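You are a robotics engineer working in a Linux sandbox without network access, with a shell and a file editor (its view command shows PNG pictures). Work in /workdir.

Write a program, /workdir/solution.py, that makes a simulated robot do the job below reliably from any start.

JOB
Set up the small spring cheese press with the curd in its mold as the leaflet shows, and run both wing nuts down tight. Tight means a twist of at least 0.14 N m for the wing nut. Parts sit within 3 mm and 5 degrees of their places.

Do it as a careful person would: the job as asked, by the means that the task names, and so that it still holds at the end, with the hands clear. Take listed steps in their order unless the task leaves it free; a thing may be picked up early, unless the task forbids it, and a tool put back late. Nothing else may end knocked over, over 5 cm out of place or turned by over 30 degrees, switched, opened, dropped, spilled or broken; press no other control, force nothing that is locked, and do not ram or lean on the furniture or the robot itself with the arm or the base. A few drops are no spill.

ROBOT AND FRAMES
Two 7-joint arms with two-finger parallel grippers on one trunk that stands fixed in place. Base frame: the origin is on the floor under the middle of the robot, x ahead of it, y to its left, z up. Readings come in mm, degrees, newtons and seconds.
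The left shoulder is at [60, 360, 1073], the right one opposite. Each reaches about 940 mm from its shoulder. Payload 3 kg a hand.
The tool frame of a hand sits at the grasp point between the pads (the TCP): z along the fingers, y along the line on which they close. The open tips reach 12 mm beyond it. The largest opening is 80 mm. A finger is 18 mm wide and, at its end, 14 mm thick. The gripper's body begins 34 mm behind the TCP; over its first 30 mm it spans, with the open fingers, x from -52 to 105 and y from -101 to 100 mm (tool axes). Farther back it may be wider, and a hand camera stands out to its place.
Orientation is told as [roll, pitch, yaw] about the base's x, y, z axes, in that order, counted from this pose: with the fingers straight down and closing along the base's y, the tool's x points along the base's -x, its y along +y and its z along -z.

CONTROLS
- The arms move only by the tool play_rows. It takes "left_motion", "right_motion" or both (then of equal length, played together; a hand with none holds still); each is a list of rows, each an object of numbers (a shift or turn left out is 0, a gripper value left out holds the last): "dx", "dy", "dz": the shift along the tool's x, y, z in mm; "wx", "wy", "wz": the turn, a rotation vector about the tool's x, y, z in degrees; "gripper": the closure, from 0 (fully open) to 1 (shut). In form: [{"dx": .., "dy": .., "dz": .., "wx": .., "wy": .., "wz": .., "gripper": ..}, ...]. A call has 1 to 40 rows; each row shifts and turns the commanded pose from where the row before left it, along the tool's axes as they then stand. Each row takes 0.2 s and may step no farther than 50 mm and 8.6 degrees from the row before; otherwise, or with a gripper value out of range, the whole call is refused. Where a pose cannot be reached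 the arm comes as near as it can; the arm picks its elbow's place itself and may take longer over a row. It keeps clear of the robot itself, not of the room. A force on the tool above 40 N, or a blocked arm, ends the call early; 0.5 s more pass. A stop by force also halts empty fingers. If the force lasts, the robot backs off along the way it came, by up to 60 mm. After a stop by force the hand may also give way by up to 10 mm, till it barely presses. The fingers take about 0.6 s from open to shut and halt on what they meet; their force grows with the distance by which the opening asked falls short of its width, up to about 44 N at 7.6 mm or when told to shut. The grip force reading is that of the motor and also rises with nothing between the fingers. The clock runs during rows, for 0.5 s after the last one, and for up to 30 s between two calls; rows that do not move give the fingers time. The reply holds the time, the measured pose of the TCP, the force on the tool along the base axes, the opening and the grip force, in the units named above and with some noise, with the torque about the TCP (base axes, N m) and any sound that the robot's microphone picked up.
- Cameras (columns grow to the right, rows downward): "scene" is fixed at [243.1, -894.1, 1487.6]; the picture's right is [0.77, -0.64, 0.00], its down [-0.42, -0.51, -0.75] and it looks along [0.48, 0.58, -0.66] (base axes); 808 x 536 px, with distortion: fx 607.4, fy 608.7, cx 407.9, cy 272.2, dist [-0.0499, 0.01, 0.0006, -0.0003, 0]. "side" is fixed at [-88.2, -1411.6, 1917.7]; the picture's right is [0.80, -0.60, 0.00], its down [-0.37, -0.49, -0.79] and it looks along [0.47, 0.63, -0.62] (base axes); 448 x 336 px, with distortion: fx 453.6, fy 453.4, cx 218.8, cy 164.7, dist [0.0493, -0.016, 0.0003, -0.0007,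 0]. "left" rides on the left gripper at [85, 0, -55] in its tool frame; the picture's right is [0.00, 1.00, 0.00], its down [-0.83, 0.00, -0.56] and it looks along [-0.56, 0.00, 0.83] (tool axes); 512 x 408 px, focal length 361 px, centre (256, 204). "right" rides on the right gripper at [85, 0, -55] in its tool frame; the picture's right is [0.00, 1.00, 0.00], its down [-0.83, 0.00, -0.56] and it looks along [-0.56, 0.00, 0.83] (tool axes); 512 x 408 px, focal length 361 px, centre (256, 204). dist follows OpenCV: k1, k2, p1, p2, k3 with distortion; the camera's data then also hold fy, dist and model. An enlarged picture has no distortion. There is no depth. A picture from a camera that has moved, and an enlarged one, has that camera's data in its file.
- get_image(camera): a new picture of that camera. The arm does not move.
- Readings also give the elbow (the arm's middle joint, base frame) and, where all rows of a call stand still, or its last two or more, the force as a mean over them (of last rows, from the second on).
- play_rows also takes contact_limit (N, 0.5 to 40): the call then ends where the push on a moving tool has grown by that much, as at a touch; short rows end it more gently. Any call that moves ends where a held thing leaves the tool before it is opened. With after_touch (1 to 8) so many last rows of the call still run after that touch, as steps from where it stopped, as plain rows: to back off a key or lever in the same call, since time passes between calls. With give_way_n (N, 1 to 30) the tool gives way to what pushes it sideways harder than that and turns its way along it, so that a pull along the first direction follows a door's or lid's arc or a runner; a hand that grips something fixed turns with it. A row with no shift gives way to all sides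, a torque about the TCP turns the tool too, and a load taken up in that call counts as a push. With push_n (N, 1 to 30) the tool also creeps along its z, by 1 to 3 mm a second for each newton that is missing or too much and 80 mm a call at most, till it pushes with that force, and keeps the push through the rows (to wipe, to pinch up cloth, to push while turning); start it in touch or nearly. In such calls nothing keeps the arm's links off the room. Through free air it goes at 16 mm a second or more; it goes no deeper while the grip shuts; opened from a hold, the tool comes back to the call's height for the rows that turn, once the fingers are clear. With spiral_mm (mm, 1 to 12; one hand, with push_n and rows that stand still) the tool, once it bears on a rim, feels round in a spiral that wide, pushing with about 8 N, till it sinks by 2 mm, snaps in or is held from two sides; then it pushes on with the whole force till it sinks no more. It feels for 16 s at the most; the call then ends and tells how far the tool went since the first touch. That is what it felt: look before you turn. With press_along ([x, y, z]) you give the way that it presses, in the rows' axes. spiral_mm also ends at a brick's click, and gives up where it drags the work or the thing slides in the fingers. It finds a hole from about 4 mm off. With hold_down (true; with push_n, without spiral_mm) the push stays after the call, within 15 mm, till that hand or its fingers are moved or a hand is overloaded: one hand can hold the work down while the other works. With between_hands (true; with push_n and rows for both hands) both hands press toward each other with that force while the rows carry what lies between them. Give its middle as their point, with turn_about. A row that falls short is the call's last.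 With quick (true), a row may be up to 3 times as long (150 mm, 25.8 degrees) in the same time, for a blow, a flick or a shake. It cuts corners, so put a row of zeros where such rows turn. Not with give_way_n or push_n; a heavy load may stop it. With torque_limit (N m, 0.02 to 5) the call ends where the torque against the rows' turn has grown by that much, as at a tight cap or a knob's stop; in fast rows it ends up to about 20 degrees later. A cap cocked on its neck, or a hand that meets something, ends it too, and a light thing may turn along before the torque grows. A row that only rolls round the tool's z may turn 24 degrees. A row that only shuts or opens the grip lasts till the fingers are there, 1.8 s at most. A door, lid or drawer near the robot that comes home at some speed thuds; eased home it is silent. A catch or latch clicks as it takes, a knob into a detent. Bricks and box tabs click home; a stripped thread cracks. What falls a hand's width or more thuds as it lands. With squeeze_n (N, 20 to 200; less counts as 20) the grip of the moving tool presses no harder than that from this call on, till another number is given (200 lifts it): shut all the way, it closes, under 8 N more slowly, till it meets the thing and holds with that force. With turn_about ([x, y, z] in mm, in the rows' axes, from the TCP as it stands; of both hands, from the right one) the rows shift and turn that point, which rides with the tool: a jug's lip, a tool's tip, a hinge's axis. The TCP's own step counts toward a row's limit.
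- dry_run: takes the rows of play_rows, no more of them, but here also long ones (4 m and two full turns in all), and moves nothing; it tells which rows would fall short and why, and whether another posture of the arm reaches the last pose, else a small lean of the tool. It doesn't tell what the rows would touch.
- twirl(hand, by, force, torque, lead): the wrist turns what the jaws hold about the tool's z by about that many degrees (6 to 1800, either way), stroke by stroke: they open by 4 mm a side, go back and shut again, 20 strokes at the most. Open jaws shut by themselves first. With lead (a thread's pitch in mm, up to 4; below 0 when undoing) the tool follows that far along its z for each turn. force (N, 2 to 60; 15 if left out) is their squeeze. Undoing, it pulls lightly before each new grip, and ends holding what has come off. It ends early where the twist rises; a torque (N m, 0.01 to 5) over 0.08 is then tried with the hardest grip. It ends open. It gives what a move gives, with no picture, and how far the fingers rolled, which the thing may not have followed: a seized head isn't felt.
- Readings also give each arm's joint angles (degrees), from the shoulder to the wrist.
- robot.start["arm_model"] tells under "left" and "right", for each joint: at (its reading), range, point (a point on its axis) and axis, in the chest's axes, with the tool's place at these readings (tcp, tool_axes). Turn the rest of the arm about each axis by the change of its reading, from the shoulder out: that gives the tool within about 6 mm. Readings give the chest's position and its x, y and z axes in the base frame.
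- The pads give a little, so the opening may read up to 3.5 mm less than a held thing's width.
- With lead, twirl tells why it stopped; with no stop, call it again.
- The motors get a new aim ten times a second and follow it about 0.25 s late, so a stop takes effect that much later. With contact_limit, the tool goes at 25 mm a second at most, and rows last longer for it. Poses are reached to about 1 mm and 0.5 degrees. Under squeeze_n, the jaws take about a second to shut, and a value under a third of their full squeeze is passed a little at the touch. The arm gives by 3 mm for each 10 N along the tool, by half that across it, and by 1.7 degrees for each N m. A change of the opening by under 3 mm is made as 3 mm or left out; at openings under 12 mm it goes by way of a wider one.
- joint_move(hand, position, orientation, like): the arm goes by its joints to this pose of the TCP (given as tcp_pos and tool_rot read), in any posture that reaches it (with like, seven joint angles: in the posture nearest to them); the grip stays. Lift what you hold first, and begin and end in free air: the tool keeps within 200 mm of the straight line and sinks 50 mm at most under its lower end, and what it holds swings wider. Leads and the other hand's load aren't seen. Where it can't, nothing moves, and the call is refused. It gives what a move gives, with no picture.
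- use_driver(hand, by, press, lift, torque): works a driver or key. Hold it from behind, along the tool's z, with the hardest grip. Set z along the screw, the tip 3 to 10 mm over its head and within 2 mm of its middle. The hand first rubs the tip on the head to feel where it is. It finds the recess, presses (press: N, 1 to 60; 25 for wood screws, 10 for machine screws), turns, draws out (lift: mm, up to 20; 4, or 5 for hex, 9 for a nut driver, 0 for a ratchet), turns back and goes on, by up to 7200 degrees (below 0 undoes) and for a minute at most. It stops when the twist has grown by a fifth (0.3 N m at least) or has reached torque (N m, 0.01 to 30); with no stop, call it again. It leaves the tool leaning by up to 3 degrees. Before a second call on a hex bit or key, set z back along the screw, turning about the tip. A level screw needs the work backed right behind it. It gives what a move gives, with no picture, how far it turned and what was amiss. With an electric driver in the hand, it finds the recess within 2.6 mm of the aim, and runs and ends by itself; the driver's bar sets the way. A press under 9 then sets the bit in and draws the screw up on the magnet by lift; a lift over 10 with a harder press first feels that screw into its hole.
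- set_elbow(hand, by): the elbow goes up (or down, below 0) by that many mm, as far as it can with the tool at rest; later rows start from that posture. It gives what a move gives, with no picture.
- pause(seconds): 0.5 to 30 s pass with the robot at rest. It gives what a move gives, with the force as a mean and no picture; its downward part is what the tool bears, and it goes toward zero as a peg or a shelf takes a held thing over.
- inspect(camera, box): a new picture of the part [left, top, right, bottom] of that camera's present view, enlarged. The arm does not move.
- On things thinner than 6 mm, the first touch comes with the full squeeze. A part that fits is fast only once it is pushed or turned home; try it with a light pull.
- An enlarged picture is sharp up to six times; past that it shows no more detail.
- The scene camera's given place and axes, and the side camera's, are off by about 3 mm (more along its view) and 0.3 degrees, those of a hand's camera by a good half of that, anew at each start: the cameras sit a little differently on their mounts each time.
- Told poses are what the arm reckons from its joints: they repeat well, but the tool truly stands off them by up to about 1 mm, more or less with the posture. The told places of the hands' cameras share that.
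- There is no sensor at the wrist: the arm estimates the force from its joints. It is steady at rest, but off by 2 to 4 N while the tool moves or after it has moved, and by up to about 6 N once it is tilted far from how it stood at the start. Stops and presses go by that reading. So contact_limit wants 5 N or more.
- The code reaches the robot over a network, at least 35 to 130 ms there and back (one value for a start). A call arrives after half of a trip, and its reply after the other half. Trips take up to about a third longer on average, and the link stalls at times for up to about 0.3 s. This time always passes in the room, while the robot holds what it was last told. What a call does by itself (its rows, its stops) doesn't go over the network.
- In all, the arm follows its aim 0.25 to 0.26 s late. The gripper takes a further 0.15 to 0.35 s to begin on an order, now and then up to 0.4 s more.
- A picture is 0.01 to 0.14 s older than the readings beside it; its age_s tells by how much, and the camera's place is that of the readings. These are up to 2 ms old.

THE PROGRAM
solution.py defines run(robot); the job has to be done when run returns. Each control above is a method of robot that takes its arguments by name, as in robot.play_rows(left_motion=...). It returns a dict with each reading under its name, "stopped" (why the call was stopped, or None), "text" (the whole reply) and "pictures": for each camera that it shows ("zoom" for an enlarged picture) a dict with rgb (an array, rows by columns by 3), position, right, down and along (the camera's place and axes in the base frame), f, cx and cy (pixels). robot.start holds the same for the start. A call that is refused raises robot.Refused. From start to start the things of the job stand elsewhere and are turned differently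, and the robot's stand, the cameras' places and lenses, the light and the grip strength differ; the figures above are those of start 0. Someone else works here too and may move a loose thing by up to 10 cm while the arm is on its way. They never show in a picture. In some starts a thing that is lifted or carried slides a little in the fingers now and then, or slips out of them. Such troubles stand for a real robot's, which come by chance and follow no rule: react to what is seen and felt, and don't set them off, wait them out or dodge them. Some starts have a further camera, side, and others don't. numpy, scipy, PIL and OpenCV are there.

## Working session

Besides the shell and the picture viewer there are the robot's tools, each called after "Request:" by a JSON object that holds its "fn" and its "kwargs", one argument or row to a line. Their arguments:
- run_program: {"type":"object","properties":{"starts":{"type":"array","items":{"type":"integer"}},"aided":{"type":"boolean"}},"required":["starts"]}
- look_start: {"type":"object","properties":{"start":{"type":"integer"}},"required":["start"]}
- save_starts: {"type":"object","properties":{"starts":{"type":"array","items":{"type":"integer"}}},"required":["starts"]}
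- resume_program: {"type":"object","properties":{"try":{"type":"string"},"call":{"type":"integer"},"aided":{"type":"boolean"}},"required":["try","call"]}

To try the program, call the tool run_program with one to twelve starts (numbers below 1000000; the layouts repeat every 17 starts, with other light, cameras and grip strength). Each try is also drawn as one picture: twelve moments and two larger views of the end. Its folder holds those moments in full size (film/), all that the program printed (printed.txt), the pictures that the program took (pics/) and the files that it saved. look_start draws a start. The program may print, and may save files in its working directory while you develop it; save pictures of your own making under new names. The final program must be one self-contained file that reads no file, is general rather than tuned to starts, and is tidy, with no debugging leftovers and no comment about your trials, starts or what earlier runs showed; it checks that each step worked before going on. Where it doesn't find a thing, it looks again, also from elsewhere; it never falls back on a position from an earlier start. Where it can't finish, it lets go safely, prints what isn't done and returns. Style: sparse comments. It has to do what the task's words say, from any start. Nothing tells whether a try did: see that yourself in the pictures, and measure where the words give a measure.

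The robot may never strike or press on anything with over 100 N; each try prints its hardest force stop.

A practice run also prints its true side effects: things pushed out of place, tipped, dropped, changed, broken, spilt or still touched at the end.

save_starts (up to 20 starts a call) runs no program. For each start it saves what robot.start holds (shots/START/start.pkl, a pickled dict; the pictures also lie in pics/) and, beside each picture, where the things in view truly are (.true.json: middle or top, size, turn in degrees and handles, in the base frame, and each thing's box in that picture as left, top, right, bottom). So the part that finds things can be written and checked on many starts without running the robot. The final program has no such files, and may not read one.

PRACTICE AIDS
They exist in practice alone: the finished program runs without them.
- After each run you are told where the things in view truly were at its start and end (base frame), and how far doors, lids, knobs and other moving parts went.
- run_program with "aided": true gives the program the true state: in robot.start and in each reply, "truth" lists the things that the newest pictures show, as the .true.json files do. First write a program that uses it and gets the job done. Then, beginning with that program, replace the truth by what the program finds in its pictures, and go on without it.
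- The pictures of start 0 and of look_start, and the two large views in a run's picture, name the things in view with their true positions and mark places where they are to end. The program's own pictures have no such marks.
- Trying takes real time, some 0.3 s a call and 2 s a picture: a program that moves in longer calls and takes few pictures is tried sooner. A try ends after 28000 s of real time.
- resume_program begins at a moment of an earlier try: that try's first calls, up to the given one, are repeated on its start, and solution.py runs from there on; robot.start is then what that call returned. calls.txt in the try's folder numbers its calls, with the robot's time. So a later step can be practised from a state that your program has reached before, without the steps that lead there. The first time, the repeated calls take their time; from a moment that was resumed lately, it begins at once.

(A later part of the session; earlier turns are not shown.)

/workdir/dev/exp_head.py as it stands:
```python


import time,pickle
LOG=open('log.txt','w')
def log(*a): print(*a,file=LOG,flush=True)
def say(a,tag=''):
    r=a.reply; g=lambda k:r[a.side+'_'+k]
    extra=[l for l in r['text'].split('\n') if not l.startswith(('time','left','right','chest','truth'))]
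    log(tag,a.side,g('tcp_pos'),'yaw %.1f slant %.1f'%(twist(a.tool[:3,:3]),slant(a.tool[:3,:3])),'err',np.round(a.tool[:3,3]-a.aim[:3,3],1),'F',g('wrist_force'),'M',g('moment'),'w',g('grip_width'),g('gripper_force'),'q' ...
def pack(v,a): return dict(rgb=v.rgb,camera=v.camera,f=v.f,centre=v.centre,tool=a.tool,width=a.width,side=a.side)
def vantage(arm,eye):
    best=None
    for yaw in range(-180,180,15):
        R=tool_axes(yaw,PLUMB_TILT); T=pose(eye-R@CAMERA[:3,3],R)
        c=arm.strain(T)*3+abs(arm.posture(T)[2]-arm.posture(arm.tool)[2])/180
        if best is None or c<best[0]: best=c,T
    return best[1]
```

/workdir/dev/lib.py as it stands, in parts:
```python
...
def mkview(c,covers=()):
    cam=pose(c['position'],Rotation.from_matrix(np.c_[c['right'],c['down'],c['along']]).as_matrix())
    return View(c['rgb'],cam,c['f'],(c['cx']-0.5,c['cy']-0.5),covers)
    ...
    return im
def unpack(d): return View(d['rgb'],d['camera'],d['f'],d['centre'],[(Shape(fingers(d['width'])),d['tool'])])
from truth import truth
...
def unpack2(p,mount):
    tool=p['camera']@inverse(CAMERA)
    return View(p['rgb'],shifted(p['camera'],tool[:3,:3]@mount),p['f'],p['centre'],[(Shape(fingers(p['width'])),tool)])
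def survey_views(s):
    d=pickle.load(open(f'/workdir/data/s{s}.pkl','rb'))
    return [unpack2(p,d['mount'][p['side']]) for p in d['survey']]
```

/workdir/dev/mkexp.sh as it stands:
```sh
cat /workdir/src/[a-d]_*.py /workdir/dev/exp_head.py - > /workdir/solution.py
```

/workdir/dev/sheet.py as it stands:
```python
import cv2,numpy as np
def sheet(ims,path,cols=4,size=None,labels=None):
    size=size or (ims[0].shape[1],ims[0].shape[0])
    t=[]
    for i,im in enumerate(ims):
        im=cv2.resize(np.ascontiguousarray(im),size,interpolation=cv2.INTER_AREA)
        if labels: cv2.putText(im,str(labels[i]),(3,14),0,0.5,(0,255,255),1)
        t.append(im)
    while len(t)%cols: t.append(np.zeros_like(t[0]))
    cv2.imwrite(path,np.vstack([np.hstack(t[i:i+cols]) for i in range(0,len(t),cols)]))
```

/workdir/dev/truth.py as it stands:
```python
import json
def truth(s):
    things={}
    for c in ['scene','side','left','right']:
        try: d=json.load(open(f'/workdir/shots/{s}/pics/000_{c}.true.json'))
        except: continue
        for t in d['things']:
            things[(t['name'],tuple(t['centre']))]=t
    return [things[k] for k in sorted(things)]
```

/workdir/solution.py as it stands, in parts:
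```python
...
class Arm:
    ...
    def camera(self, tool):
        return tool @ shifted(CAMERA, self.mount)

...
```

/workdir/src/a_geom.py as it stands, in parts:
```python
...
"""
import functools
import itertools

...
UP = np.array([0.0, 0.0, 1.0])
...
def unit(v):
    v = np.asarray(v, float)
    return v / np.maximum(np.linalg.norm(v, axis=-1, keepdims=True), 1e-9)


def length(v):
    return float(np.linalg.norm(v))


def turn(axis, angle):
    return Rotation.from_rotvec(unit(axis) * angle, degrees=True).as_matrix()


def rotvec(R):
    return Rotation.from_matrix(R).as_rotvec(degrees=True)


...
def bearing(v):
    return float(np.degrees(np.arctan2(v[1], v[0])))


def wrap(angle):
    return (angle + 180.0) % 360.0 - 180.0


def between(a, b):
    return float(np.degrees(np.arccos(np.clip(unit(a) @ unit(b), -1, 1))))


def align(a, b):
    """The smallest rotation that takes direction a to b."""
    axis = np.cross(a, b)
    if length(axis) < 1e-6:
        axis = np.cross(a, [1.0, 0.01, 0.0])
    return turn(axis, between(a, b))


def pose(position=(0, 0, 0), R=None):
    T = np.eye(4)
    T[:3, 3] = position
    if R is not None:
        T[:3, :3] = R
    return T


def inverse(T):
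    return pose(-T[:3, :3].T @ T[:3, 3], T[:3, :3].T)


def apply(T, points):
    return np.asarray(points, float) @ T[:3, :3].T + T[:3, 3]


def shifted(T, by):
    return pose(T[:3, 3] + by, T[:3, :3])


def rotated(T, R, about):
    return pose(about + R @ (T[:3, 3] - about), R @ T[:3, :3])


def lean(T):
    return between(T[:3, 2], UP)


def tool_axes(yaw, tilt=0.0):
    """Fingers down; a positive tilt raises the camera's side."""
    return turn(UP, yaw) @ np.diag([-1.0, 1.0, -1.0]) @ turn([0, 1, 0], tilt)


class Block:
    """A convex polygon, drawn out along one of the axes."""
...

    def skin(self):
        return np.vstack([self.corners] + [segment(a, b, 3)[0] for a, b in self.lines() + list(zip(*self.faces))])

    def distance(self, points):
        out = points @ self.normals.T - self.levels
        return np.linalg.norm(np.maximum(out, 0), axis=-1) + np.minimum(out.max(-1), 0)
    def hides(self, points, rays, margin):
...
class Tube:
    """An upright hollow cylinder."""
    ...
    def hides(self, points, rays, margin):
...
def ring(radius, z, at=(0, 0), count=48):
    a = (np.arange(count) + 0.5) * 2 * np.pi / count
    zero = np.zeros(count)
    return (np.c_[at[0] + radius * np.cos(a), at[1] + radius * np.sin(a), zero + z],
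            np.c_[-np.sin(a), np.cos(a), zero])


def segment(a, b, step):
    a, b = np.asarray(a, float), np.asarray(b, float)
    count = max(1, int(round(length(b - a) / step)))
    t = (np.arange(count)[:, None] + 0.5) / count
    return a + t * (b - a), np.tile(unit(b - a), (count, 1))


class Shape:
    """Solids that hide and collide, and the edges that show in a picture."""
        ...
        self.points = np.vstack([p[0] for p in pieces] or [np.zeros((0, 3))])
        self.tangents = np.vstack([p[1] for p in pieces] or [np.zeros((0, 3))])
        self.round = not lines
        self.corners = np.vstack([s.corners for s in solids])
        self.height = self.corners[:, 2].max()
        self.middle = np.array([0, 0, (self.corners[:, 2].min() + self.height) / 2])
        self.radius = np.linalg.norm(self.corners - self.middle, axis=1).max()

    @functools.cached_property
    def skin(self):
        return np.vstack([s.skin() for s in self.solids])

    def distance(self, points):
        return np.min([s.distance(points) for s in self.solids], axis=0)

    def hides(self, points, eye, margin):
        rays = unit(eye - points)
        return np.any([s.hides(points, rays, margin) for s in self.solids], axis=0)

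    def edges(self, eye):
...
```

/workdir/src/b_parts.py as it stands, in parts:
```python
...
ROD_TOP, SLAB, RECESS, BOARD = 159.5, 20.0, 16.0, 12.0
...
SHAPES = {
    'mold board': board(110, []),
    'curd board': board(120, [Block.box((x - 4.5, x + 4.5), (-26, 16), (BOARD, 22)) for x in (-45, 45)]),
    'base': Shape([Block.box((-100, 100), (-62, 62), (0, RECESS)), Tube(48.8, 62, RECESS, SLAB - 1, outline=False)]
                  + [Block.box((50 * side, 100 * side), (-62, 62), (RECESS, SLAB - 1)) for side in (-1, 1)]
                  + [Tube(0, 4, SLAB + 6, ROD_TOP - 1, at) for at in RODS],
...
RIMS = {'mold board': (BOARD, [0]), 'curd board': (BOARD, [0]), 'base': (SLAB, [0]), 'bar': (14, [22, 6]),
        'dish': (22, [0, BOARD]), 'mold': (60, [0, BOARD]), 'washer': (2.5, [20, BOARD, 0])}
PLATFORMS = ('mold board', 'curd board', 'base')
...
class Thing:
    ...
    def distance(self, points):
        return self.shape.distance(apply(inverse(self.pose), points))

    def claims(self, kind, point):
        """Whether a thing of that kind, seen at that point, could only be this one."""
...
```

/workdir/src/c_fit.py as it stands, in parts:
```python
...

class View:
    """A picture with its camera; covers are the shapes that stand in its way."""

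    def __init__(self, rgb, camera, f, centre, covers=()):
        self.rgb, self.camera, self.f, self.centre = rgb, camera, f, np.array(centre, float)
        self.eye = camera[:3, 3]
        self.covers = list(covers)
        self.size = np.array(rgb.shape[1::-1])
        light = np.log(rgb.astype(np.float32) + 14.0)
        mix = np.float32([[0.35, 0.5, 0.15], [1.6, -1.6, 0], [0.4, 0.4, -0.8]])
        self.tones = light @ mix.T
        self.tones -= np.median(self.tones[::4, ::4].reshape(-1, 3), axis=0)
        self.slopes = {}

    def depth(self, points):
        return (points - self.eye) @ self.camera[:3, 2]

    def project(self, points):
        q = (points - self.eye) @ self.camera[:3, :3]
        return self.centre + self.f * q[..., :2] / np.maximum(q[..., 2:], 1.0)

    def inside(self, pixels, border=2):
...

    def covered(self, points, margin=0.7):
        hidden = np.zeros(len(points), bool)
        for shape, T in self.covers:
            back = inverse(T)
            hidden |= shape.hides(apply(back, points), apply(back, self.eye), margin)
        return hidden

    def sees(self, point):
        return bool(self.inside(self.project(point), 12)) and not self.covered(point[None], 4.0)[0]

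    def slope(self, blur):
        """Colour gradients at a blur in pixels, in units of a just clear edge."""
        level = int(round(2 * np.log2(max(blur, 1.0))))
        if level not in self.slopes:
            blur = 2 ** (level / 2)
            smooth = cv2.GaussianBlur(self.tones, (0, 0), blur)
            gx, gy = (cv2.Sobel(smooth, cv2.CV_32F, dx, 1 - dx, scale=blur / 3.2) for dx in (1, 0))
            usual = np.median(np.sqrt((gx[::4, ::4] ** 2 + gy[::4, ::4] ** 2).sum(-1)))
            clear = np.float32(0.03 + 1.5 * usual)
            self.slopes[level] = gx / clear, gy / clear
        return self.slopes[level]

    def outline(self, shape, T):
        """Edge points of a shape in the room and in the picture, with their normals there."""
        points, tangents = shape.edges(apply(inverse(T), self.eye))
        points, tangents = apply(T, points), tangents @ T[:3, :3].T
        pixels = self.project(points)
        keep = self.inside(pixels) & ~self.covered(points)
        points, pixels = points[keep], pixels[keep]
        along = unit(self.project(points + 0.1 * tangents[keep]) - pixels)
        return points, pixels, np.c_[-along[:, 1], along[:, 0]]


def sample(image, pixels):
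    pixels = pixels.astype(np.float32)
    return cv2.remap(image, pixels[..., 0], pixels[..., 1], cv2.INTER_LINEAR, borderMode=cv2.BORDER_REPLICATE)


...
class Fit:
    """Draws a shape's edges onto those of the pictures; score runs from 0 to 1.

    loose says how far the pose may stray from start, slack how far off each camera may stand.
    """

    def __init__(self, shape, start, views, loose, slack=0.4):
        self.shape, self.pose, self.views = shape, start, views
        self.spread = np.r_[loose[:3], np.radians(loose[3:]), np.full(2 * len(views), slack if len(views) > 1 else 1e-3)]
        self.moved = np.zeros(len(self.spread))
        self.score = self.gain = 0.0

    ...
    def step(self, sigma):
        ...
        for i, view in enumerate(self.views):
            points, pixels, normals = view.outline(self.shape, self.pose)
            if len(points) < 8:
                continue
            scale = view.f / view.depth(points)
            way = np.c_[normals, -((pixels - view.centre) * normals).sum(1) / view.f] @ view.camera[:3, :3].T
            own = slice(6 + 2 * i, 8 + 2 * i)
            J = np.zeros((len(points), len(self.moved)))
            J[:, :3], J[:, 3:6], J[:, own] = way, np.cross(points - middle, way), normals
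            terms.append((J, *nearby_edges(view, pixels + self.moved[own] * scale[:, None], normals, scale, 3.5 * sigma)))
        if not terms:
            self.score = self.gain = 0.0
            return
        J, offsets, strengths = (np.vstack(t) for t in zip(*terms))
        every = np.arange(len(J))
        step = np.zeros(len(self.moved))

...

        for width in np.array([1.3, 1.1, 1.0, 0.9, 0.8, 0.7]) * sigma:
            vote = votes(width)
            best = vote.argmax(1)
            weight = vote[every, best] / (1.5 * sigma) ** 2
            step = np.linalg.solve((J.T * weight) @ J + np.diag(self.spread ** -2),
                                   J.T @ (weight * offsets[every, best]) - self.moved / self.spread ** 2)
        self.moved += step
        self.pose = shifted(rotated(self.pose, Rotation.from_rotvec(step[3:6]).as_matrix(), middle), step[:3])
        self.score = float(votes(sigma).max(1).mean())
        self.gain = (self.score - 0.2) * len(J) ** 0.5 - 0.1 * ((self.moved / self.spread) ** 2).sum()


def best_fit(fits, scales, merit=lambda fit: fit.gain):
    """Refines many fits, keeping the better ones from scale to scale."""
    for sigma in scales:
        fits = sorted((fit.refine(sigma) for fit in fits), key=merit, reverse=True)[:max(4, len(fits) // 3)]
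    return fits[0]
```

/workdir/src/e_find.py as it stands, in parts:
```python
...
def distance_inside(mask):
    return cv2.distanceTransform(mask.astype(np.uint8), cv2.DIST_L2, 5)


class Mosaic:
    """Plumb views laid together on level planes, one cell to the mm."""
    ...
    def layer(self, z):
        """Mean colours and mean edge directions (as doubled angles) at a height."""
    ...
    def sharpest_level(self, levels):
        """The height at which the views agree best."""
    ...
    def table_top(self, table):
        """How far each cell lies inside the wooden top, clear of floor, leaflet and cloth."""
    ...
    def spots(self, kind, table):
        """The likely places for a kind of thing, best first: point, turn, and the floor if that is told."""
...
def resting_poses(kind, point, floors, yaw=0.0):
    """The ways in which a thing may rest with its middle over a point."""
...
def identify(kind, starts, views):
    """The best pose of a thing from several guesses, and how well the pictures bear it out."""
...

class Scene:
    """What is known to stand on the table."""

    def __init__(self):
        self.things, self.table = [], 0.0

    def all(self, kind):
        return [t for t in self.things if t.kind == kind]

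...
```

```bash
cd /workdir; python3 - <<'E'
import re
def sub(path,a,b,n=1):
    s=open(path).read(); assert s.count(a)>=1,(path,a); open(path,'w').write(s.replace(a,b) if n==0 else s.replace(a,b,n))
g='src/a_geom.py'
sub(g,'import functools\n','import collections\nimport functools\n')
sub(g,'''def shifted(T, by):
    return pose(T[:3, 3] + by, T[:3, :3])
''','''def apply_all(poses, points):
    return points @ np.swapaxes(poses[..., :3, :3], -1, -2) + poses[..., None, :3, 3]


def shifted(T, by):
    T = np.array(np.broadcast_to(T, np.broadcast_shapes(np.shape(by)[:-1], T.shape[:-2]) + (4, 4)))
    T[..., :3, 3] += by
    return T


def raised(T, by):
    return shifted(T, np.multiply.outer(by, UP))
''')
sub(g,'''def turn(axis''','''def dot(a, b):
    return (a * b).sum(-1)


def turn(axis''')
sub(g,'''    return float(np.degrees(np.arccos(np.clip(unit(a) @ unit(b), -1, 1))))''','''    return np.degrees(np.arccos(np.clip(dot(unit(a), unit(b)), -1, 1)))


def apart(A, B):
    """The angle between the axes of poses."""
    return np.degrees(np.arccos(np.clip(((A[..., :3, :3] * B[..., :3, :3]).sum((-1, -2)) - 1) / 2, -1, 1)))''')
sub(g,'return between(T[:3, 2], UP)','return between(T[..., :3, 2], UP)')
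sub(g,'''    def skin(self):
        return np.vstack([self.corners] + [segment(a, b, 3)[0] for a, b in self.lines() + list(zip(*self.faces))])
''','''    def skin(self, step):
        face, span = self.faces[0], self.faces[1][0] - self.faces[0][0]
        rim = np.vstack([face] + [segment(a, b, step)[0] for a, b in zip(face, np.roll(face, -1, 0))])
        walls = [rim + t * span for t in np.linspace(0, 1, 2 + int(length(span) / step))]
        return np.vstack(walls + [(rim + face.mean(0)) / 2])
''')
sub(g,'''    def skin(self):
        levels = np.linspace(self.low, self.high, 2 + int((self.high - self.low) / 6))
        return np.vstack([ring(r, z, self.at[:2], count=4 + int(1.6 * r))[0]
                          for r, zs in ((self.outer, levels), (self.inner, [self.high])) for z in zs])
''','''    def skin(self, step):
        levels = np.linspace(self.low, self.high, 2 + int((self.high - self.low) / step))
        return np.vstack([ring(self.outer, z, self.at[:2], count=4 + int(6 * self.outer / step))[0] for z in levels])
''')
sub(g,'''    @functools.cached_property
    def skin(self):
        return np.vstack([s.skin() for s in self.solids])
''','''    @functools.lru_cache(None)
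    def skin(self, step):
        return np.vstack([s.skin(step) for s in self.solids])
''')
c='src/c_fit.py'
sub(c,'''class View:
    """A picture with its camera; covers are the shapes that stand in its way."""

    def __init__(self, rgb, camera, f, centre, covers=()):
        self.rgb, self.camera, self.f, self.centre = rgb, camera, f, np.array(centre, float)
        self.eye = camera[:3, 3]
        self.covers = list(covers)
        self.size = np.array(rgb.shape[1::-1])
        light = np.log(rgb.astype(np.float32) + 14.0)
        mix = np.float32([[0.35, 0.5, 0.15], [1.6, -1.6, 0], [0.4, 0.4, -0.8]])
        self.tones = light @ mix.T
        self.tones -= np.median(self.tones[::4, ::4].reshape(-1, 3), axis=0)
        self.slopes = {}
''','''class Sight:
    """What a camera can see; covers are the shapes in its way, each with a pose and a margin."""

    def __init__(self, camera, f, centre, size, covers):
        self.camera, self.f, self.centre, self.size = camera, f, np.array(centre, float), np.array(size)
        self.eye = camera[:3, 3]
        self.covers = list(covers)
''')
sub(c,'''    def covered(self, points, margin=0.7):
        hidden = np.zeros(len(points), bool)
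        for shape, T in self.covers:
            back = inverse(T)
            hidden |= shape.hides(apply(back, points), apply(back, self.eye), margin)''','''    def covered(self, points, extra=0.0):
        hidden = np.zeros(len(points), bool)
        for shape, T, margin in self.covers:
            back = inverse(T)
            hidden |= shape.hides(apply(back, points), apply(back, self.eye), margin + extra)''')
s=open(c).read()
i=s.index('    def slope(self'); j=s.index('    def outline(self'); k=s.index('def sample(')
slope=s[i:j]; outline=s[j:k]
s=s[:i]+outline+'''class View(Sight):
    def __init__(self, rgb, camera, f, centre, covers=()):
        super().__init__(camera, f, centre, rgb.shape[1::-1], covers)
        self.rgb, self.slopes = rgb, {}
        mix = np.float32([[0.35, 0.5, 0.15], [1.6, -1.6, 0], [0.4, 0.4, -0.8]])
        self.tones = np.log(rgb.astype(np.float32) + 14.0) @ mix.T
        self.tones -= np.median(self.tones[::4, ::4].reshape(-1, 3), axis=0)

'''+slope+'\n'+s[k:]
open(c,'w').write(s)
sub(c,'loose says how far the pose may stray from start, slack how far off each camera may stand.','loose says how far the pose may shift along and turn about the axes, slack how far off each camera may stand.')
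sub(c,'''loose, slack=0.4):
        self.shape, self.pose, self.views = shape, start, views''','''loose, slack=0.4, axes=np.eye(3)):
        self.shape, self.pose, self.views, self.axes = shape, start, views, axes''')
sub(c,'= way, np.cross(points - middle, way), normals','= way @ self.axes, np.cross(points - middle, way) @ self.axes, normals')
sub(c,'self.pose = shifted(rotated(self.pose, Rotation.from_rotvec(step[3:6]).as_matrix(), middle), step[:3])',
 '''turned = Rotation.from_rotvec(self.axes @ step[3:6]).as_matrix()
        self.pose = shifted(rotated(self.pose, turned, middle), self.axes @ step[:3])''')
sub('dev/lib.py',"d['tool'])])","d['tool'],0.7)])"); sub('dev/lib.py',"])),tool)])","])),tool,0.7)])")
E
cat > src/d_arm.py <<'EOF'


# ---------------------------------------------------------------- the arms

CAMERA = pose([85, 0, -55], np.array([[0, 1, 0], [-0.8275, 0, -0.5614], [-0.5614, 0, 0.8275]]).T)
PLUMB_TILT = between(CAMERA[:3, 2], UP)
TIP, FULLY_OPEN = 12.0, 80.0
UPPER_ARM, FOREARM, FOREARM_BEND, WRIST_BACK, WRIST_SIDE = 326.6, 392.8, 12.1, 207.0, 88.0

PALM = Shape([Block([(-21, -34), (21, -34), (31, -60), (31, -106), (-31, -106), (-31, -60)], -101, 101, axis=1),
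              Block.box((-53, -20), (-30, 30), (-80, -44.5)),
              Block([(20, -52), (94.5, -48.5), (106, -65), (106, -100), (20, -100)], -15, 15, axis=1),
              Block.box((-46, 46), (-92, 92), (-148, -106)),
              Tube(0, 52, -200, -106)])


class Trouble(Exception):
    """A step did not work out."""


@functools.lru_cache(None)
def fingers(width):
    solids = []
    for side in (-1, 1):
        def y(out):
            return side * (width / 2 + out)
        solids.append(Block([(y(0), -6.5), (y(0), TIP), (y(14.5), TIP), (y(14.5), -6.5)], -9, 9, axis=0))
        solids.append(Block([(y(8), -6.5), (y(15.5), -6.5), (y(23), -34), (y(8), -34)], -10.5, 10.5, axis=0))
    return Shape(solids)


def finger_marks(width):
    """The edges of the pads that the hand's own camera sees."""
    seam, back, front, rear = 9.5, 14.2, 9.0, -6.3
    lines = [((seam, rear + 1), (seam, front - 1.5)), ((back, rear + 1), (back, front - 1.5)),
             ((2, front), (back - 1, front)), ((1, rear), (seam, rear)), ((back, rear), (back + 1.6, rear))]
    return Shape([Block.box((-9, 9), (-1, 1), (-1, 1))], step=0.7,
                 lines=[[(9, side * (width / 2 + y), z) for y, z in line] for side in (-1, 1) for line in lines])


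def twist(T):
    return bearing(align(T[:3, 2], -UP) @ T[:3, 1]) - 90


def slant(T):
    return 180 - lean(T)


def row(A, B):
    step = inverse(A) @ B
    return dict(zip(('dx', 'dy', 'dz', 'wx', 'wy', 'wz'), map(float, np.r_[step[:3, 3], rotvec(step[:3, :3])])))


class Arm:
    """tool is where the hand is and aim where it was sent; a held thing has the pose load in the tool's frame."""

    def __init__(self, robot, side):
        self.robot, self.side = robot, side
        model = robot.start['arm_model'][side]
        self.shoulder = np.array(robot.start['chest position']) + model['point'][0]
        self.mid_roll = np.mean(model['range'][6]) * (1 if side == 'left' else -1)
        self.lens = robot.get_image(camera=side)['pictures'][side]
        self.mount = np.zeros(3)
        self.held = self.load = None
        self.read(robot.start)
        self.aim = self.tool

    def read(self, reply):
        def value(name):
            return np.array(reply[f'{self.side}_{name}'], float)
        turned = Rotation.from_euler('xyz', value('tool_rot'), degrees=True).as_matrix()
        self.tool = pose(value('tcp_pos'), turned @ tool_axes(0))
        self.force, self.elbow, self.width = value('wrist_force'), value('elbow'), float(value('grip_width'))
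        self.stopped = reply['stopped']
        self.reply = reply

    def posture(self, tools):
        """Wrist point, forearm direction and roll of the last joint, with the elbow up."""
        x, y, z, tcp = np.moveaxis(tools[..., :3, :], -1, 0)
        forearm = unit(tcp - self.shoulder) - 0.6 * UP
        for _ in range(5):
            out = unit(forearm - dot(forearm, z)[..., None] * z)
            wrist = tcp - WRIST_BACK * z - WRIST_SIDE * out
            line = wrist - self.shoulder
            span = np.linalg.norm(line, axis=-1, keepdims=True)
            cosine = (span ** 2 + FOREARM ** 2 - UPPER_ARM ** 2) / (2 * span * FOREARM)
            rise = np.arcsin(line[..., 2:] / span) - np.arccos(np.minimum(cosine, 1)) - np.radians(FOREARM_BEND)
            forearm = unit(line * (1 - UP)) * np.cos(rise) + UP * np.sin(rise)
        return wrist, forearm, wrap(np.degrees(np.arctan2(-dot(out, y), -dot(out, x))) - self.mid_roll)

    def strain(self, tools):
        """0 for an easy pose, more near the limits of the arm, infinite beyond them."""
        wrist, forearm, roll = self.posture(tools)
        z = tools[..., :3, 2]
        outward = unit((wrist - self.shoulder) * (1 - UP))
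        facing = dot(unit(tools[..., :3, 3] - WRIST_BACK * z - wrist), unit(outward - dot(outward, z)[..., None] * z))
        room = np.array([(UPPER_ARM + FOREARM - 5 - np.linalg.norm(wrist - self.shoulder, axis=-1)) / 35,
                         (150 - np.abs(roll)) / 30, (between(forearm, z) - 10) / 12, (facing - 0.3) / 0.3])
        return np.where(room.min(0) < 0, np.inf, 2 * (np.maximum(1 - room, 0) ** 2).sum(0))

    def links(self, tools):
        """The middles of balls that cover the wrist and the forearm."""
        wrist, forearm, _ = self.posture(tools)
        across = unit(np.cross(forearm, tools[..., :3, 2]))
        return np.stack([wrist - back * forearm + side * across for back in (0, 70, 140) for side in (-65, 0, 65)], -2)

    def glide(self, A, B, stride, swing=7.5):
        """Poses along a straight line, turning the way round that the wrist allows."""
        spin = wrap(twist(B) - twist(A))
        bearings = [bearing(T[:3, 3] - self.shoulder) for T in (A, B)]
        allowed = self.posture(B)[2] - self.posture(A)[2] + wrap(bearings[1] - bearings[0])
        if abs(spin) > 20:
            spin += 360 * round((allowed - spin) / 360)
        leans = [rotvec(align(-UP, T[:3, 2])) for T in (A, B)]
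        turned = np.hypot(spin, length(leans[1] - leans[0])) * 1.08
        count = int(max(length(B[:3, 3] - A[:3, 3]) / stride, turned / swing)) + 1
        return [pose(A[:3, 3] + t * (B[:3, 3] - A[:3, 3]),
                     Rotation.from_rotvec(leans[0] + t * (leans[1] - leans[0]), degrees=True).as_matrix()
                     @ tool_axes(twist(A) + t * spin)) for t in np.r_[(np.arange(count) + 0.5) / count, 1]]

    def track(self, goals, stride, swing=7.5):
        poses = [self.aim]
        for goal in goals:
            poses += self.glide(poses[-1], goal, stride, swing)
        return poses

    def reaches(self, goals):
        poses = self.track(goals, 250, 45)
        rows = [row(A, B) for A, B in zip(poses, poses[1:])]
        try:
            return 'every row is in reach' in self.robot.dry_run(**{f'{self.side}_motion': rows[:40]})['text']
        except self.robot.Refused:
            return False

    def play(self, rows, **options):
        """Plays rows and tells whether all of them ran."""
        for first in range(0, len(rows), 40):
            self.read(self.robot.play_rows(**{f'{self.side}_motion': rows[first:first + 40]}, **options))
            if self.stopped:
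                break
        if self.stopped or 'push_n' in options:
            self.aim = self.tool
        return not self.stopped

    def follow(self, poses, **options):
        self.aim = poses[-1]
        return self.play([row(A, B) for A, B in zip(poses, poses[1:])], **options)

    def move(self, *goals):
        """Goes through free air."""
        stride = 25 if self.held and self.held.kind in ('base', 'curd') else 45
        poses = self.track(goals, stride)
        if not self.follow(poses + poses[-1:]):
            raise Trouble(self.stopped)
        if length(self.tool[:3, 3] - self.aim[:3, 3]) > 4 or apart(self.tool, self.aim) > 3:
            self.aim = self.tool
            raise Trouble('the hand fell short of its aim')

    def settle(self, goal):
        """Goes to a pose and trims away what the hand stands off it."""
        self.move(goal)
        for _ in range(2):
            if length((goal - self.tool)[:2, 3]) > 0.4 or apart(goal, self.tool) > 0.45:
                aim = goal @ inverse(self.tool) @ self.aim
                self.follow([self.aim, raised(aim, 3), aim, aim])

    def lower(self, level, slow_over=4.0, limit=7):
        """Sinks to a height, slowly at the end, and tells whether nothing was in the way."""
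        depth = self.tool[2, 3] - level
        slow = np.clip(depth, 0, slow_over)
        depths = np.r_[np.arange(0, depth - slow, 4), np.arange(depth - slow, depth, 1.5), depth, depth]
        start, above = self.aim, self.aim[2, 3] - self.tool[2, 3]
        free = self.follow(list(raised(start, -depths)), contact_limit=limit)
        if not free:
            self.aim = raised(start, self.tool[2, 3] + above - start[2, 3])
        return free

    def raise_elbow(self):
        plane = unit(np.cross(self.posture(self.tool)[0] - self.shoulder, UP))
        if abs((self.elbow - self.shoulder) @ plane) > 45:
            self.read(self.robot.set_elbow(hand=self.side, by=250))
            self.aim = self.tool

    def grip(self, width, **options):
        return self.play([{'gripper': float(np.clip(1 - width / FULLY_OPEN, 0, 1))}], **options)

    def calibrate(self, views):
        """Finds how the camera sits on its mount from where it sees the fingers."""
        views = [View(v.rgb, CAMERA, v.f, v.centre) for v in views]
        marks = finger_marks(self.width)
        starts = [pose(CAMERA[:3, :3] @ p) for p in itertools.product((-3, 0, 3), (-3, 0, 3), (-4, 0, 4))]
        found = best_fit([Fit(marks, T, views, (4, 4, 4, 0.01, 0.01, 0.01), 0.01) for T in starts], (1.0, 0.6, 0.4, 0.25, 0.2))
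        self.mount = -found.pose[:3, 3]
        return found.score

    def sight(self, tool, covers=(), past_load=True):
        own = [(fingers(round(self.width)), tool, 0.9)]
        if self.held and past_load:
            own.append((self.held.shape, tool @ self.load, 1.5))
        return Sight(tool @ shifted(CAMERA, self.mount), self.lens['f'], (self.lens['cx'], self.lens['cy']),
                     self.lens['rgb'].shape[1::-1], own + list(covers))

    def view(self, point=None, radius=0.0, covers=(), past_load=True):
        """A picture of the hand camera, enlarged round a point if one is given."""
        if point is None:
            shot = self.robot.get_image(camera=self.side)['pictures'][self.side]
        else:
            sight = self.sight(self.tool)
            half = sight.size / 2 * np.clip(radius * sight.f / max(sight.depth(point), 20) / (sight.size[1] / 2), 1 / 6, 1)
            middle = np.clip(sight.project(point), half, sight.size - half)
            box = [int(round(v)) for v in np.r_[middle - half, middle + half]]
            shot = self.robot.inspect(camera=self.side, box=box)['pictures']['zoom']
        axes = Rotation.from_matrix(np.c_[shot['right'], shot['down'], shot['along']]).as_matrix()
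        self.tool = pose(shot['position'], axes) @ inverse(CAMERA)
        sight = self.sight(self.tool, covers, past_load)
        return View(shot['rgb'], sight.camera, shot['f'], (shot['cx'] - 0.5, shot['cy'] - 0.5), sight.covers)
EOF
sed -i 's/(Shape(fingers(\([a-z]*\)\[.width.\])),/(fingers(round(\1["width"])),/' dev/lib.py; grep -n fingers dev/lib.py
python3 - <<'E'
import sys; sys.path.insert(0,'/workdir/dev')
from lib import *
d=pickle.load(open('/workdir/data/s0.pkl','rb'))
for p in d['survey'][:4]+d['survey'][-2:]:
    print(np.round((inverse(p['tool'])@p['camera']@inverse(CAMERA))[:3,3],2), apart(p['tool'],p['camera']@inverse(CAMERA)).round(2))
st=pickle.load(open('/workdir/shots/0/start.pkl','rb'))
for side in('left','right'):
    c=st['pictures'][side]; cam=mkview(c).camera
    tool=pose(st[side+'_tcp_pos'],Rotation.from_euler('xyz',st[side+'_tool_rot'],degrees=True).as_matrix()@tool_axes(0))
    print(np.round(inverse(tool)@cam,4), c['f'])
for s in range(1,6):
  st=pickle.load(open(f'/workdir/shots/{s}/start.pkl','rb'))
  for side in('left','right'):
    c=st['pictures'][side]; cam=mkview(c).camera
    tool=pose(st[side+'_tcp_pos'],Rotation.from_euler('xyz',st[side+'_tool_rot'],degrees=True).as_matrix()@tool_axes(0))
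    E=inverse(tool)@cam@inverse(CAMERA); print(s,side,E[:3,3].round(2),rotvec(E[:3,:3]).round(2),c['f'],c['rgb'].shape)
E
```

```text
17:def unpack(d): return View(d['rgb'],d['camera'],d['f'],d['centre'],[(fingers(round(d["width"])),d['tool'],0.7)])
22:    return View(p['rgb'],shifted(p['camera'],tool[:3,:3]@mount),p['f'],p['centre'],[(fingers(round(p["width"])),tool,0.7)])
[0.01 0.5  0.51] 0.49
[-0.35  0.5   0.38] 0.5
[-0.23  0.5   0.68] 0.5
[-0.53  0.46  0.55] 0.5
[ 0.06  0.21 -0.72] 0.52
[ 0.07  0.53 -0.27] 0.52
[[ 2.00000e-04 -8.27200e-01 -5.62000e-01  8.55058e+01]
 [ 1.00000e+00  1.20000e-03 -1.40000e-03 -1.02600e-01]
 [ 1.80000e-03 -5.61900e-01  8.27200e-01 -5.44496e+01]
 [ 0.00000e+00  0.00000e+00  0.00000e+00  1.00000e+00]] 361.0
[[ 1.100e-03 -8.272e-01 -5.619e-01  8.540e+01]
 [ 1.000e+00  1.600e-03 -5.000e-04 -2.000e-01]
 [ 1.400e-03 -5.619e-01  8.272e-01 -5.530e+01]
 [ 0.000e+00  0.000e+00  0.000e+00  1.000e+00]] 361.0
1 left [ 0.57 -0.28  0.75] [ 0.1  -0.03 -0.05] 361.0 (408, 512, 3)
1 right [-0.2  -0.66 -0.51] [ 0.09 -0.01 -0.08] 361.0 (408, 512, 3)
2 left [-0.2  -0.63  0.44] [ 0.1  -0.1   0.09] 361.0 (408, 512, 3)
2 right [-0.27 -0.56 -0.41] [ 0.09 -0.07  0.12] 361.0 (408, 512, 3)
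3 left [ 0.47 -0.16  0.64] [ 0.   -0.04  0.11] 361.0 (408, 512, 3)
3 right [ 0.43 -0.29 -0.71] [-0.   -0.07  0.06] 361.0 (408, 512, 3)
4 left [ 0.12 -0.48  0.78] [-0.02 -0.08  0.14] 361.0 (408, 512, 3)
4 right [-0.51 -0.79 -0.37] [ 0.   -0.12  0.12] 361.0 (408, 512, 3)
5 left [-0.27 -0.65  0.43] [-0.03 -0.18 -0.04] 361.0 (408, 512, 3)
5 right [-0.56 -0.11 -0.61] [ 0.   -0.18  0.04] 361.0 (408, 512, 3)
```

```bash
cd /workdir; python3 - <<'E'
s=open('src/d_arm.py').read()
s=s.replace("CAMERA = pose([85, 0, -55], np.array([[0, 1, 0], [-0.8275, 0, -0.5614], [-0.5614, 0, 0.8275]]).T)\nPLUMB_TILT = between(CAMERA[:3, 2], UP)",
"PLUMB_TILT = 34.2\nCAMERA = pose([85, 0, -55], turn([0, 1, 0], -PLUMB_TILT) @ turn(UP, 90))")
open('src/d_arm.py','w').write(s)
s=open('dev/exp_head.py').read()
s=s.replace("twist(a.tool[:3,:3]),slant(a.tool[:3,:3])","wrap(twist(a.tool)),slant(a.tool)").replace(",r['stopped'] or '',extra or '')",",[e[:300] for e in extra] or '')")
open('dev/exp_head.py','w').write(s)
import sys; sys.path.insert(0,'dev')
from lib import *
print(CAMERA.round(4))
E
sh dev/mkexp.sh <<'EOF'
def run(robot):
    np.set_printoptions(precision=2,suppress=True)
    a=Arm(robot,'right')
    def cmp(tag):
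        T=a.tool.copy(); a.view(); E=inverse(T)@a.tool
        log(tag,'in tool',E[:3,3],rotvec(E[:3,:3]),'in base',(a.tool-T)[:3,3],'cam-aim',(a.tool-a.aim)[:3,3])
    cmp('start')
    for p,yaw,tilt in (((640,-170,950),0,0),((640,-170,950),90,0),((640,-130,950),90,0),((640,-130,900),90,0),((700,-450,900),90,30),((700,-450,900),-60,0)):
        a.move(pose(p,tool_axes(yaw,tilt))); cmp('moved %s %d'%(p,yaw))
        a.read(robot.pause(seconds=1)); cmp('  paused')
        a.read(robot.pause(seconds=1)); cmp('  paused')
        a.settle(pose(p,tool_axes(yaw,tilt))); log('  settled',a.tool[:3,3]-p); cmp('  settled')
EOF
```

```text
[[  0.      -0.8271  -0.5621  85.    ]
 [  1.       0.       0.       0.    ]
 [  0.      -0.5621   0.8271 -55.    ]
 [  0.       0.       0.       1.    ]]
```

Request:
{"fn": "run_program", "kwargs": {
  "starts": [16]
}}

```text
start 16: the program ran to its end; ended at 46 s after 52 calls; force stops 0; side effects: none; picture: runs/012_start16/film.png
truly, at the start (base frame, mm): spring press base middle [823.0, -140.0, 825.0], turned 73.0 degrees; whey dish middle [745.0, 203.0, 768.0], turned -2.0 degrees; cheese mold middle [800.0, 65.0, 787.0], turned -90.0 degrees; drained curd middle [839.0, -335.0, 778.0], turned -90.0 degrees; maple follower middle [810.0, -431.0, 773.0], turned -178.0 degrees; walnut pusher middle [869.0, -511.0, 772.0], turned 19.0 degrees; oak crossbar middle [755.0, -415.0, 774.0], turned -90.0 degrees; spring cup middle [640.0, 149.0, 756.0], turned -146.0 degrees; press spring middle [651.0, 214.0, 771.0], turned -138.0 degrees; wide washer middle [685.0, 105.0, 766.0], turned -90.0 degrees; spring cup middle [808.0, -525.0, 762.0], turned 32.0 degrees; press spring middle [630.0, -408.0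, 759.0], turned -25.0 degrees; wide washer middle [685.0, -445.0, 766.0], turned -90.0 degrees; wing nut middle [667.0, -7.0, 754.0], turned 148.0 degrees; wing nut middle [650.0, -493.0, 764.0], turned 109.0 degrees; cheese mold board middle [760.0, 135.0, 758.0], turned -90.0 degrees
truly, at the end (base frame, mm): spring press base middle [823.0, -140.0, 825.0], turned 73.0 degrees; whey dish middle [745.0, 203.0, 768.0], turned -2.0 degrees; cheese mold middle [800.0, 65.0, 787.0], turned -90.0 degrees; drained curd middle [839.0, -335.0, 778.0], turned -90.0 degrees; maple follower middle [810.0, -431.0, 773.0], turned -178.0 degrees; walnut pusher middle [869.0, -511.0, 772.0], turned 19.0 degrees; oak crossbar middle [755.0, -415.0, 774.0], turned -90.0 degrees; spring cup middle [640.0, 149.0, 756.0], turned -146.0 degrees; press spring middle [651.0, 214.0, 771.0], turned -138.0 degrees; wide washer middle [685.0, 105.0, 766.0], turned -90.0 degrees; spring cup middle [808.0, -525.0, 762.0], turned 32.0 degrees; press spring middle [630.0, -408.0, 759.0], turned -25.0 degrees; wide washer middle [685.0, -445.0, 766.0], turned -90.0 degrees; wing nut middle [667.0, -7.0, 754.0], turned 148.0 degrees; wing nut middle [650.0, -493.0, 764.0], turned 109.0 degrees; curd board middle [760.0, -415.0, 758.0], turned -90.0 degrees
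```

```bash
cd /workdir; cut -c1-200 runs/012_start16/log.txt
```

```text
start in tool [-0.6   0.28 -0.45] [ 0.01 -0.    0.07] in base [0.6  0.28 0.45] cam-aim [0.6  0.28 0.45]
moved (640, -170, 950) 0 in tool [-0.41  0.44 -0.87] [-0.09 -0.01  0.03] in base [0.41 0.44 0.87] cam-aim [0.41 0.74 0.67]
  paused in tool [-0.34  0.55 -0.71] [-0.   -0.04  0.03] in base [0.33 0.55 0.71] cam-aim [0.43 0.45 0.81]
  paused in tool [-0.34  0.55 -0.71] [-0.   -0.04  0.03] in base [0.33 0.55 0.71] cam-aim [0.43 0.45 0.81]
  settled [ 0.1 -0.1  0.1]
  settled in tool [-0.34  0.55 -0.71] [-0.   -0.04  0.04] in base [0.33 0.55 0.71] cam-aim [0.43 0.45 0.81]
moved (640, -170, 950) 90 in tool [-0.54 -0.54 -0.72] [ 0.06 -0.04  0.08] in base [0.54 0.54 0.71] cam-aim [0.74 0.34 0.51]
  paused in tool [-0.54 -0.5  -0.61] [ 0.07 -0.04  0.02] in base [0.51 0.54 0.61] cam-aim [0.71 0.34 0.51]
  paused in tool [-0.54 -0.5  -0.61] [ 0.07 -0.04  0.02] in base [0.51 0.54 0.61] cam-aim [0.71 0.34 0.51]
  settled [ 0.2 -0.2 -0.1]
  settled in tool [-0.54 -0.51 -0.62] [ 0.07 -0.04  0.02] in base [0.51 0.54 0.61] cam-aim [0.71 0.34 0.51]
moved (640, -130, 950) 90 in tool [-0.23 -0.48 -0.79] [ 0.05 -0.03  0.02] in base [0.49 0.23 0.79] cam-aim [0.79 0.43 0.19]
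  paused in tool [-0.26 -0.39 -0.84] [ 0.07 -0.06  0.02] in base [0.4  0.26 0.84] cam-aim [0.8  0.36 0.34]
  paused in tool [-0.26 -0.49 -0.84] [ 0.06 -0.06  0.02] in base [0.49 0.26 0.84] cam-aim [0.79 0.36 0.34]
  settled [ 0.3  0.1 -0.5]
  settled in tool [-0.26 -0.49 -0.84] [ 0.06 -0.06  0.02] in base [0.49 0.26 0.84] cam-aim [0.79 0.36 0.34]
moved (640, -130, 900) 90 in tool [-0.37 -0.79 -0.76] [ 0.07 -0.07  0.01] in base [0.79 0.37 0.75] cam-aim [ 0.89  0.67 -0.15]
  paused in tool [-0.47 -0.78 -0.65] [ 0.07 -0.07  0.  ] in base [0.79 0.47 0.65] cam-aim [0.89 0.67 0.05]
  paused in tool [-0.47 -0.78 -0.65] [ 0.07 -0.07  0.  ] in base [0.79 0.47 0.65] cam-aim [0.89 0.67 0.05]
  settled [ 0.1  0.2 -0.6]
  settled in tool [-0.47 -0.78 -0.65] [ 0.07 -0.07  0.  ] in base [0.79 0.47 0.65] cam-aim [0.89 0.67 0.05]
moved (700, -450, 900) 90 in tool [-0.36 -0.6  -0.48] [-0.02 -0.06  0.08] in base [0.6  0.55 0.24] cam-aim [1.   0.35 0.54]
  paused in tool [-0.22 -0.61 -0.52] [-0.   -0.06  0.08] in base [0.61 0.45 0.34] cam-aim [1.01 0.65 0.64]
  paused in tool [-0.22 -0.62 -0.52] [-0.   -0.06  0.08] in base [0.62 0.45 0.34] cam-aim [1.02 0.65 0.64]
  settled [-0.3 -0.1 -0.4]
  settled in tool [-0.23 -0.62 -0.86] [-0.01 -0.05  0.08] in base [0.62 0.63 0.63] cam-aim [0.72 0.73 0.53]
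moved (700, -450, 900) -60 in tool [ 0.2   0.59 -0.96] [ 0.01  0.03 -0.01] in base [0.41 0.47 0.96] cam-aim [0.21 0.57 0.26]
  paused in tool [ 0.31  0.82 -0.87] [0.   0.02 0.06] in base [0.55 0.68 0.87] cam-aim [0.15 0.28 0.47]
  paused in tool [ 0.31  0.82 -0.87] [0.01 0.02 0.06] in base [0.55 0.68 0.87] cam-aim [0.15 0.28 0.47]
  settled [ 0.1 -0.3  0.1]
  settled in tool [ 0.36  0.71 -0.67] [0.01 0.02 0.08] in base [0.43 0.67 0.67] cam-aim [ 0.13 -0.03  0.37]
```

```bash
cd /workdir; python3 - <<'E'
def sub(path,a,b):
    s=open(path).read(); assert s.count(a)==1,(path,a,s.count(a)); open(path,'w').write(s.replace(a,b))
d='src/d_arm.py'
sub(d,"self.mount = np.zeros(3)\n","self.mount, self.offset = np.zeros(3), np.zeros(3)\n")
sub(d,"pose(value('tcp_pos'), turned","pose(value('tcp_pos') + self.offset, turned")
sub(d,'''        self.tool = pose(shot['position'], axes) @ inverse(CAMERA)
''','''        told, self.tool = self.tool, pose(shot['position'], axes) @ inverse(CAMERA)
        # The readings stand a little off the camera's place; keep them in step with it.
        drift = 0.3 * np.clip((self.tool - told)[:3, 3], -1, 1)
        self.offset, self.aim = self.offset + drift, shifted(self.aim, drift)
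''')
e='src/e_find.py'
s=open(e).read()
s=s[:s.index('class Scene:')]+'''class Terrain:
    """The height of everything on the table, one cell to the mm."""

    def __init__(self, origin, ground, things):
        tops = np.zeros_like(ground)
        for corners in sorted((apply(t.pose, s.corners) for t in things for s in t.shape.solids), key=lambda c: c[:, 2].max()):
            outline = cv2.convexHull(np.int32(16 * (corners[:, :2] - origin)))
            cv2.fillConvexPoly(tops, outline, float(corners[:, 2].max()), shift=4)
        self.origin, self.maps = origin, {0: np.maximum(tops, ground)}

    def cells(self, points):
        x, y = np.moveaxis(points[..., :2] - self.origin + 0.5, -1, 0).astype(int)
        rows, columns = self.maps[0].shape
        return np.clip(y, 0, rows - 1), np.clip(x, 0, columns - 1)

    def height(self, points, margin=0):
        """The greatest height within a margin of each point."""
        if margin not in self.maps:
            square = round(0.41 * margin)
            grown = cv2.dilate(self.maps[0], np.ones((2 * square + 1,) * 2, np.uint8))
            self.maps[margin] = cv2.dilate(grown, cv2.getStructuringElement(cv2.MORPH_CROSS, (3, 3)), iterations=margin - square)
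        return self.maps[margin][self.cells(points)]

    def gap(self, points, margin):
        return (points[..., 2] - self.height(points, margin)).min(-1)

    def headroom(self, arm, tools, widths, margin=0):
        """How far each tool pose could sink before the hand or the arm met something."""
        tips, links = np.vstack([fingers(round(w)).skin(4) for w in widths]), arm.links(tools)
        return np.min([self.gap(apply_all(tools, tips), 2 + margin), self.gap(apply_all(tools, PALM.skin(12)), 7 + margin) - 2,
                       self.gap(links, 35) - 58, self.gap(links, 60) - 30], axis=0)


class Scene:
    """What is known to stand on the table."""

    def __init__(self, mosaic):
        self.things = []
        self.table = float(mosaic.sharpest_level(range(650, 850, 3))) - BOARD
        self.origin, self.inland = mosaic.origin, mosaic.table_top(self.table)
        # The leaflet and whatever else lies beyond the bare top count as a steep bank.
        behind = np.arange(self.inland.shape[1]) > np.argwhere(self.inland > 0)[:, 1].mean()
        self.bank = np.float32(np.minimum(2.5 * distance_inside(self.inland == 0), 200) * behind)

    def all(self, kind):
        return [t for t in self.things if t.kind == kind]

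    def loose(self, kind):
        return [t for t in self.all(kind) if not t.placed]

    def terrain(self, without=(), also=()):
        return Terrain(self.origin, self.bank + np.float32(self.table), [t for t in self.things if t not in without] + list(also))

    def covers(self, point, without=()):
        return [(t.shape, t.pose, -0.8) for t in self.things
                if t not in without and length(t.middle - point) < t.shape.radius + 90]

    def floors(self, point, spread):
        """The heights of what lies under and round a point."""
        column = np.r_[point[:2], self.table] + np.vstack([np.zeros((1, 3)), ring(spread, 0, count=8)[0]])
        heights = np.full(len(column), self.table)
        for thing in self.things:
            if thing.kind in PLATFORMS:
                top = thing.pose[2, 3] + RIMS[thing.kind][0]
                heights[thing.distance(column + (top - 6 - self.table) * UP) < 0] = top
        return heights

    def candidates(self, kind, mosaic, count):
        """Poses and scores of things of a kind that are not known yet, best first."""
        shape = SHAPES[kind]
        on_top = lambda point: self.inland[self.terrain().cells(point)] > 6
        free = (spot for spot in mosaic.spots(kind, self.table)
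                if on_top(spot[0]) and not any(t.claims(kind, spot[0]) for t in self.things))
        found = []
        for point, yaw, floor in itertools.islice(free, count):
            views = sorted((v for v in mosaic.views if v.sees(point)), key=lambda v: length((v.eye - point)[:2]))
            if len(views) > 1:
                floors = [floor] if floor else np.unique(self.floors(point, 0.6 * shape.radius))
                found.append(identify(kind, list(resting_poses(kind, point, floors, yaw)), views[:3 if shape.radius < 60 else 5]))
        return sorted(found, key=lambda f: -f[1])
'''
open(e,'w').write(s)
E
cat > /tmp/v.py <<'E'
import sys; sys.path.insert(0,'/workdir/dev')
from lib import *
ims=[]
for s in (1,4,9,2):
    m=Mosaic(survey_views(s)); L=m.layer(757)[...,:3]
    top=m.table_top(745)
    im=np.clip(128+np.dstack([L[...,0]-0.9*L[...,2],L[...,0]-0.25*L[...,1]+0.3*L[...,2],L[...,0]+0.4*L[...,1]+0.3*L[...,2]])*90,0,255).astype(np.uint8)
    im[(top>0)&(top<2.5)]=(0,255,255)
    ims.append(im[::-1,::-1].transpose(1,0,2))
sheet(ims,'/workdir/pics/m.png',cols=2,size=(907,390))
E
python3 /tmp/v.py
```

```text
(no output)
```

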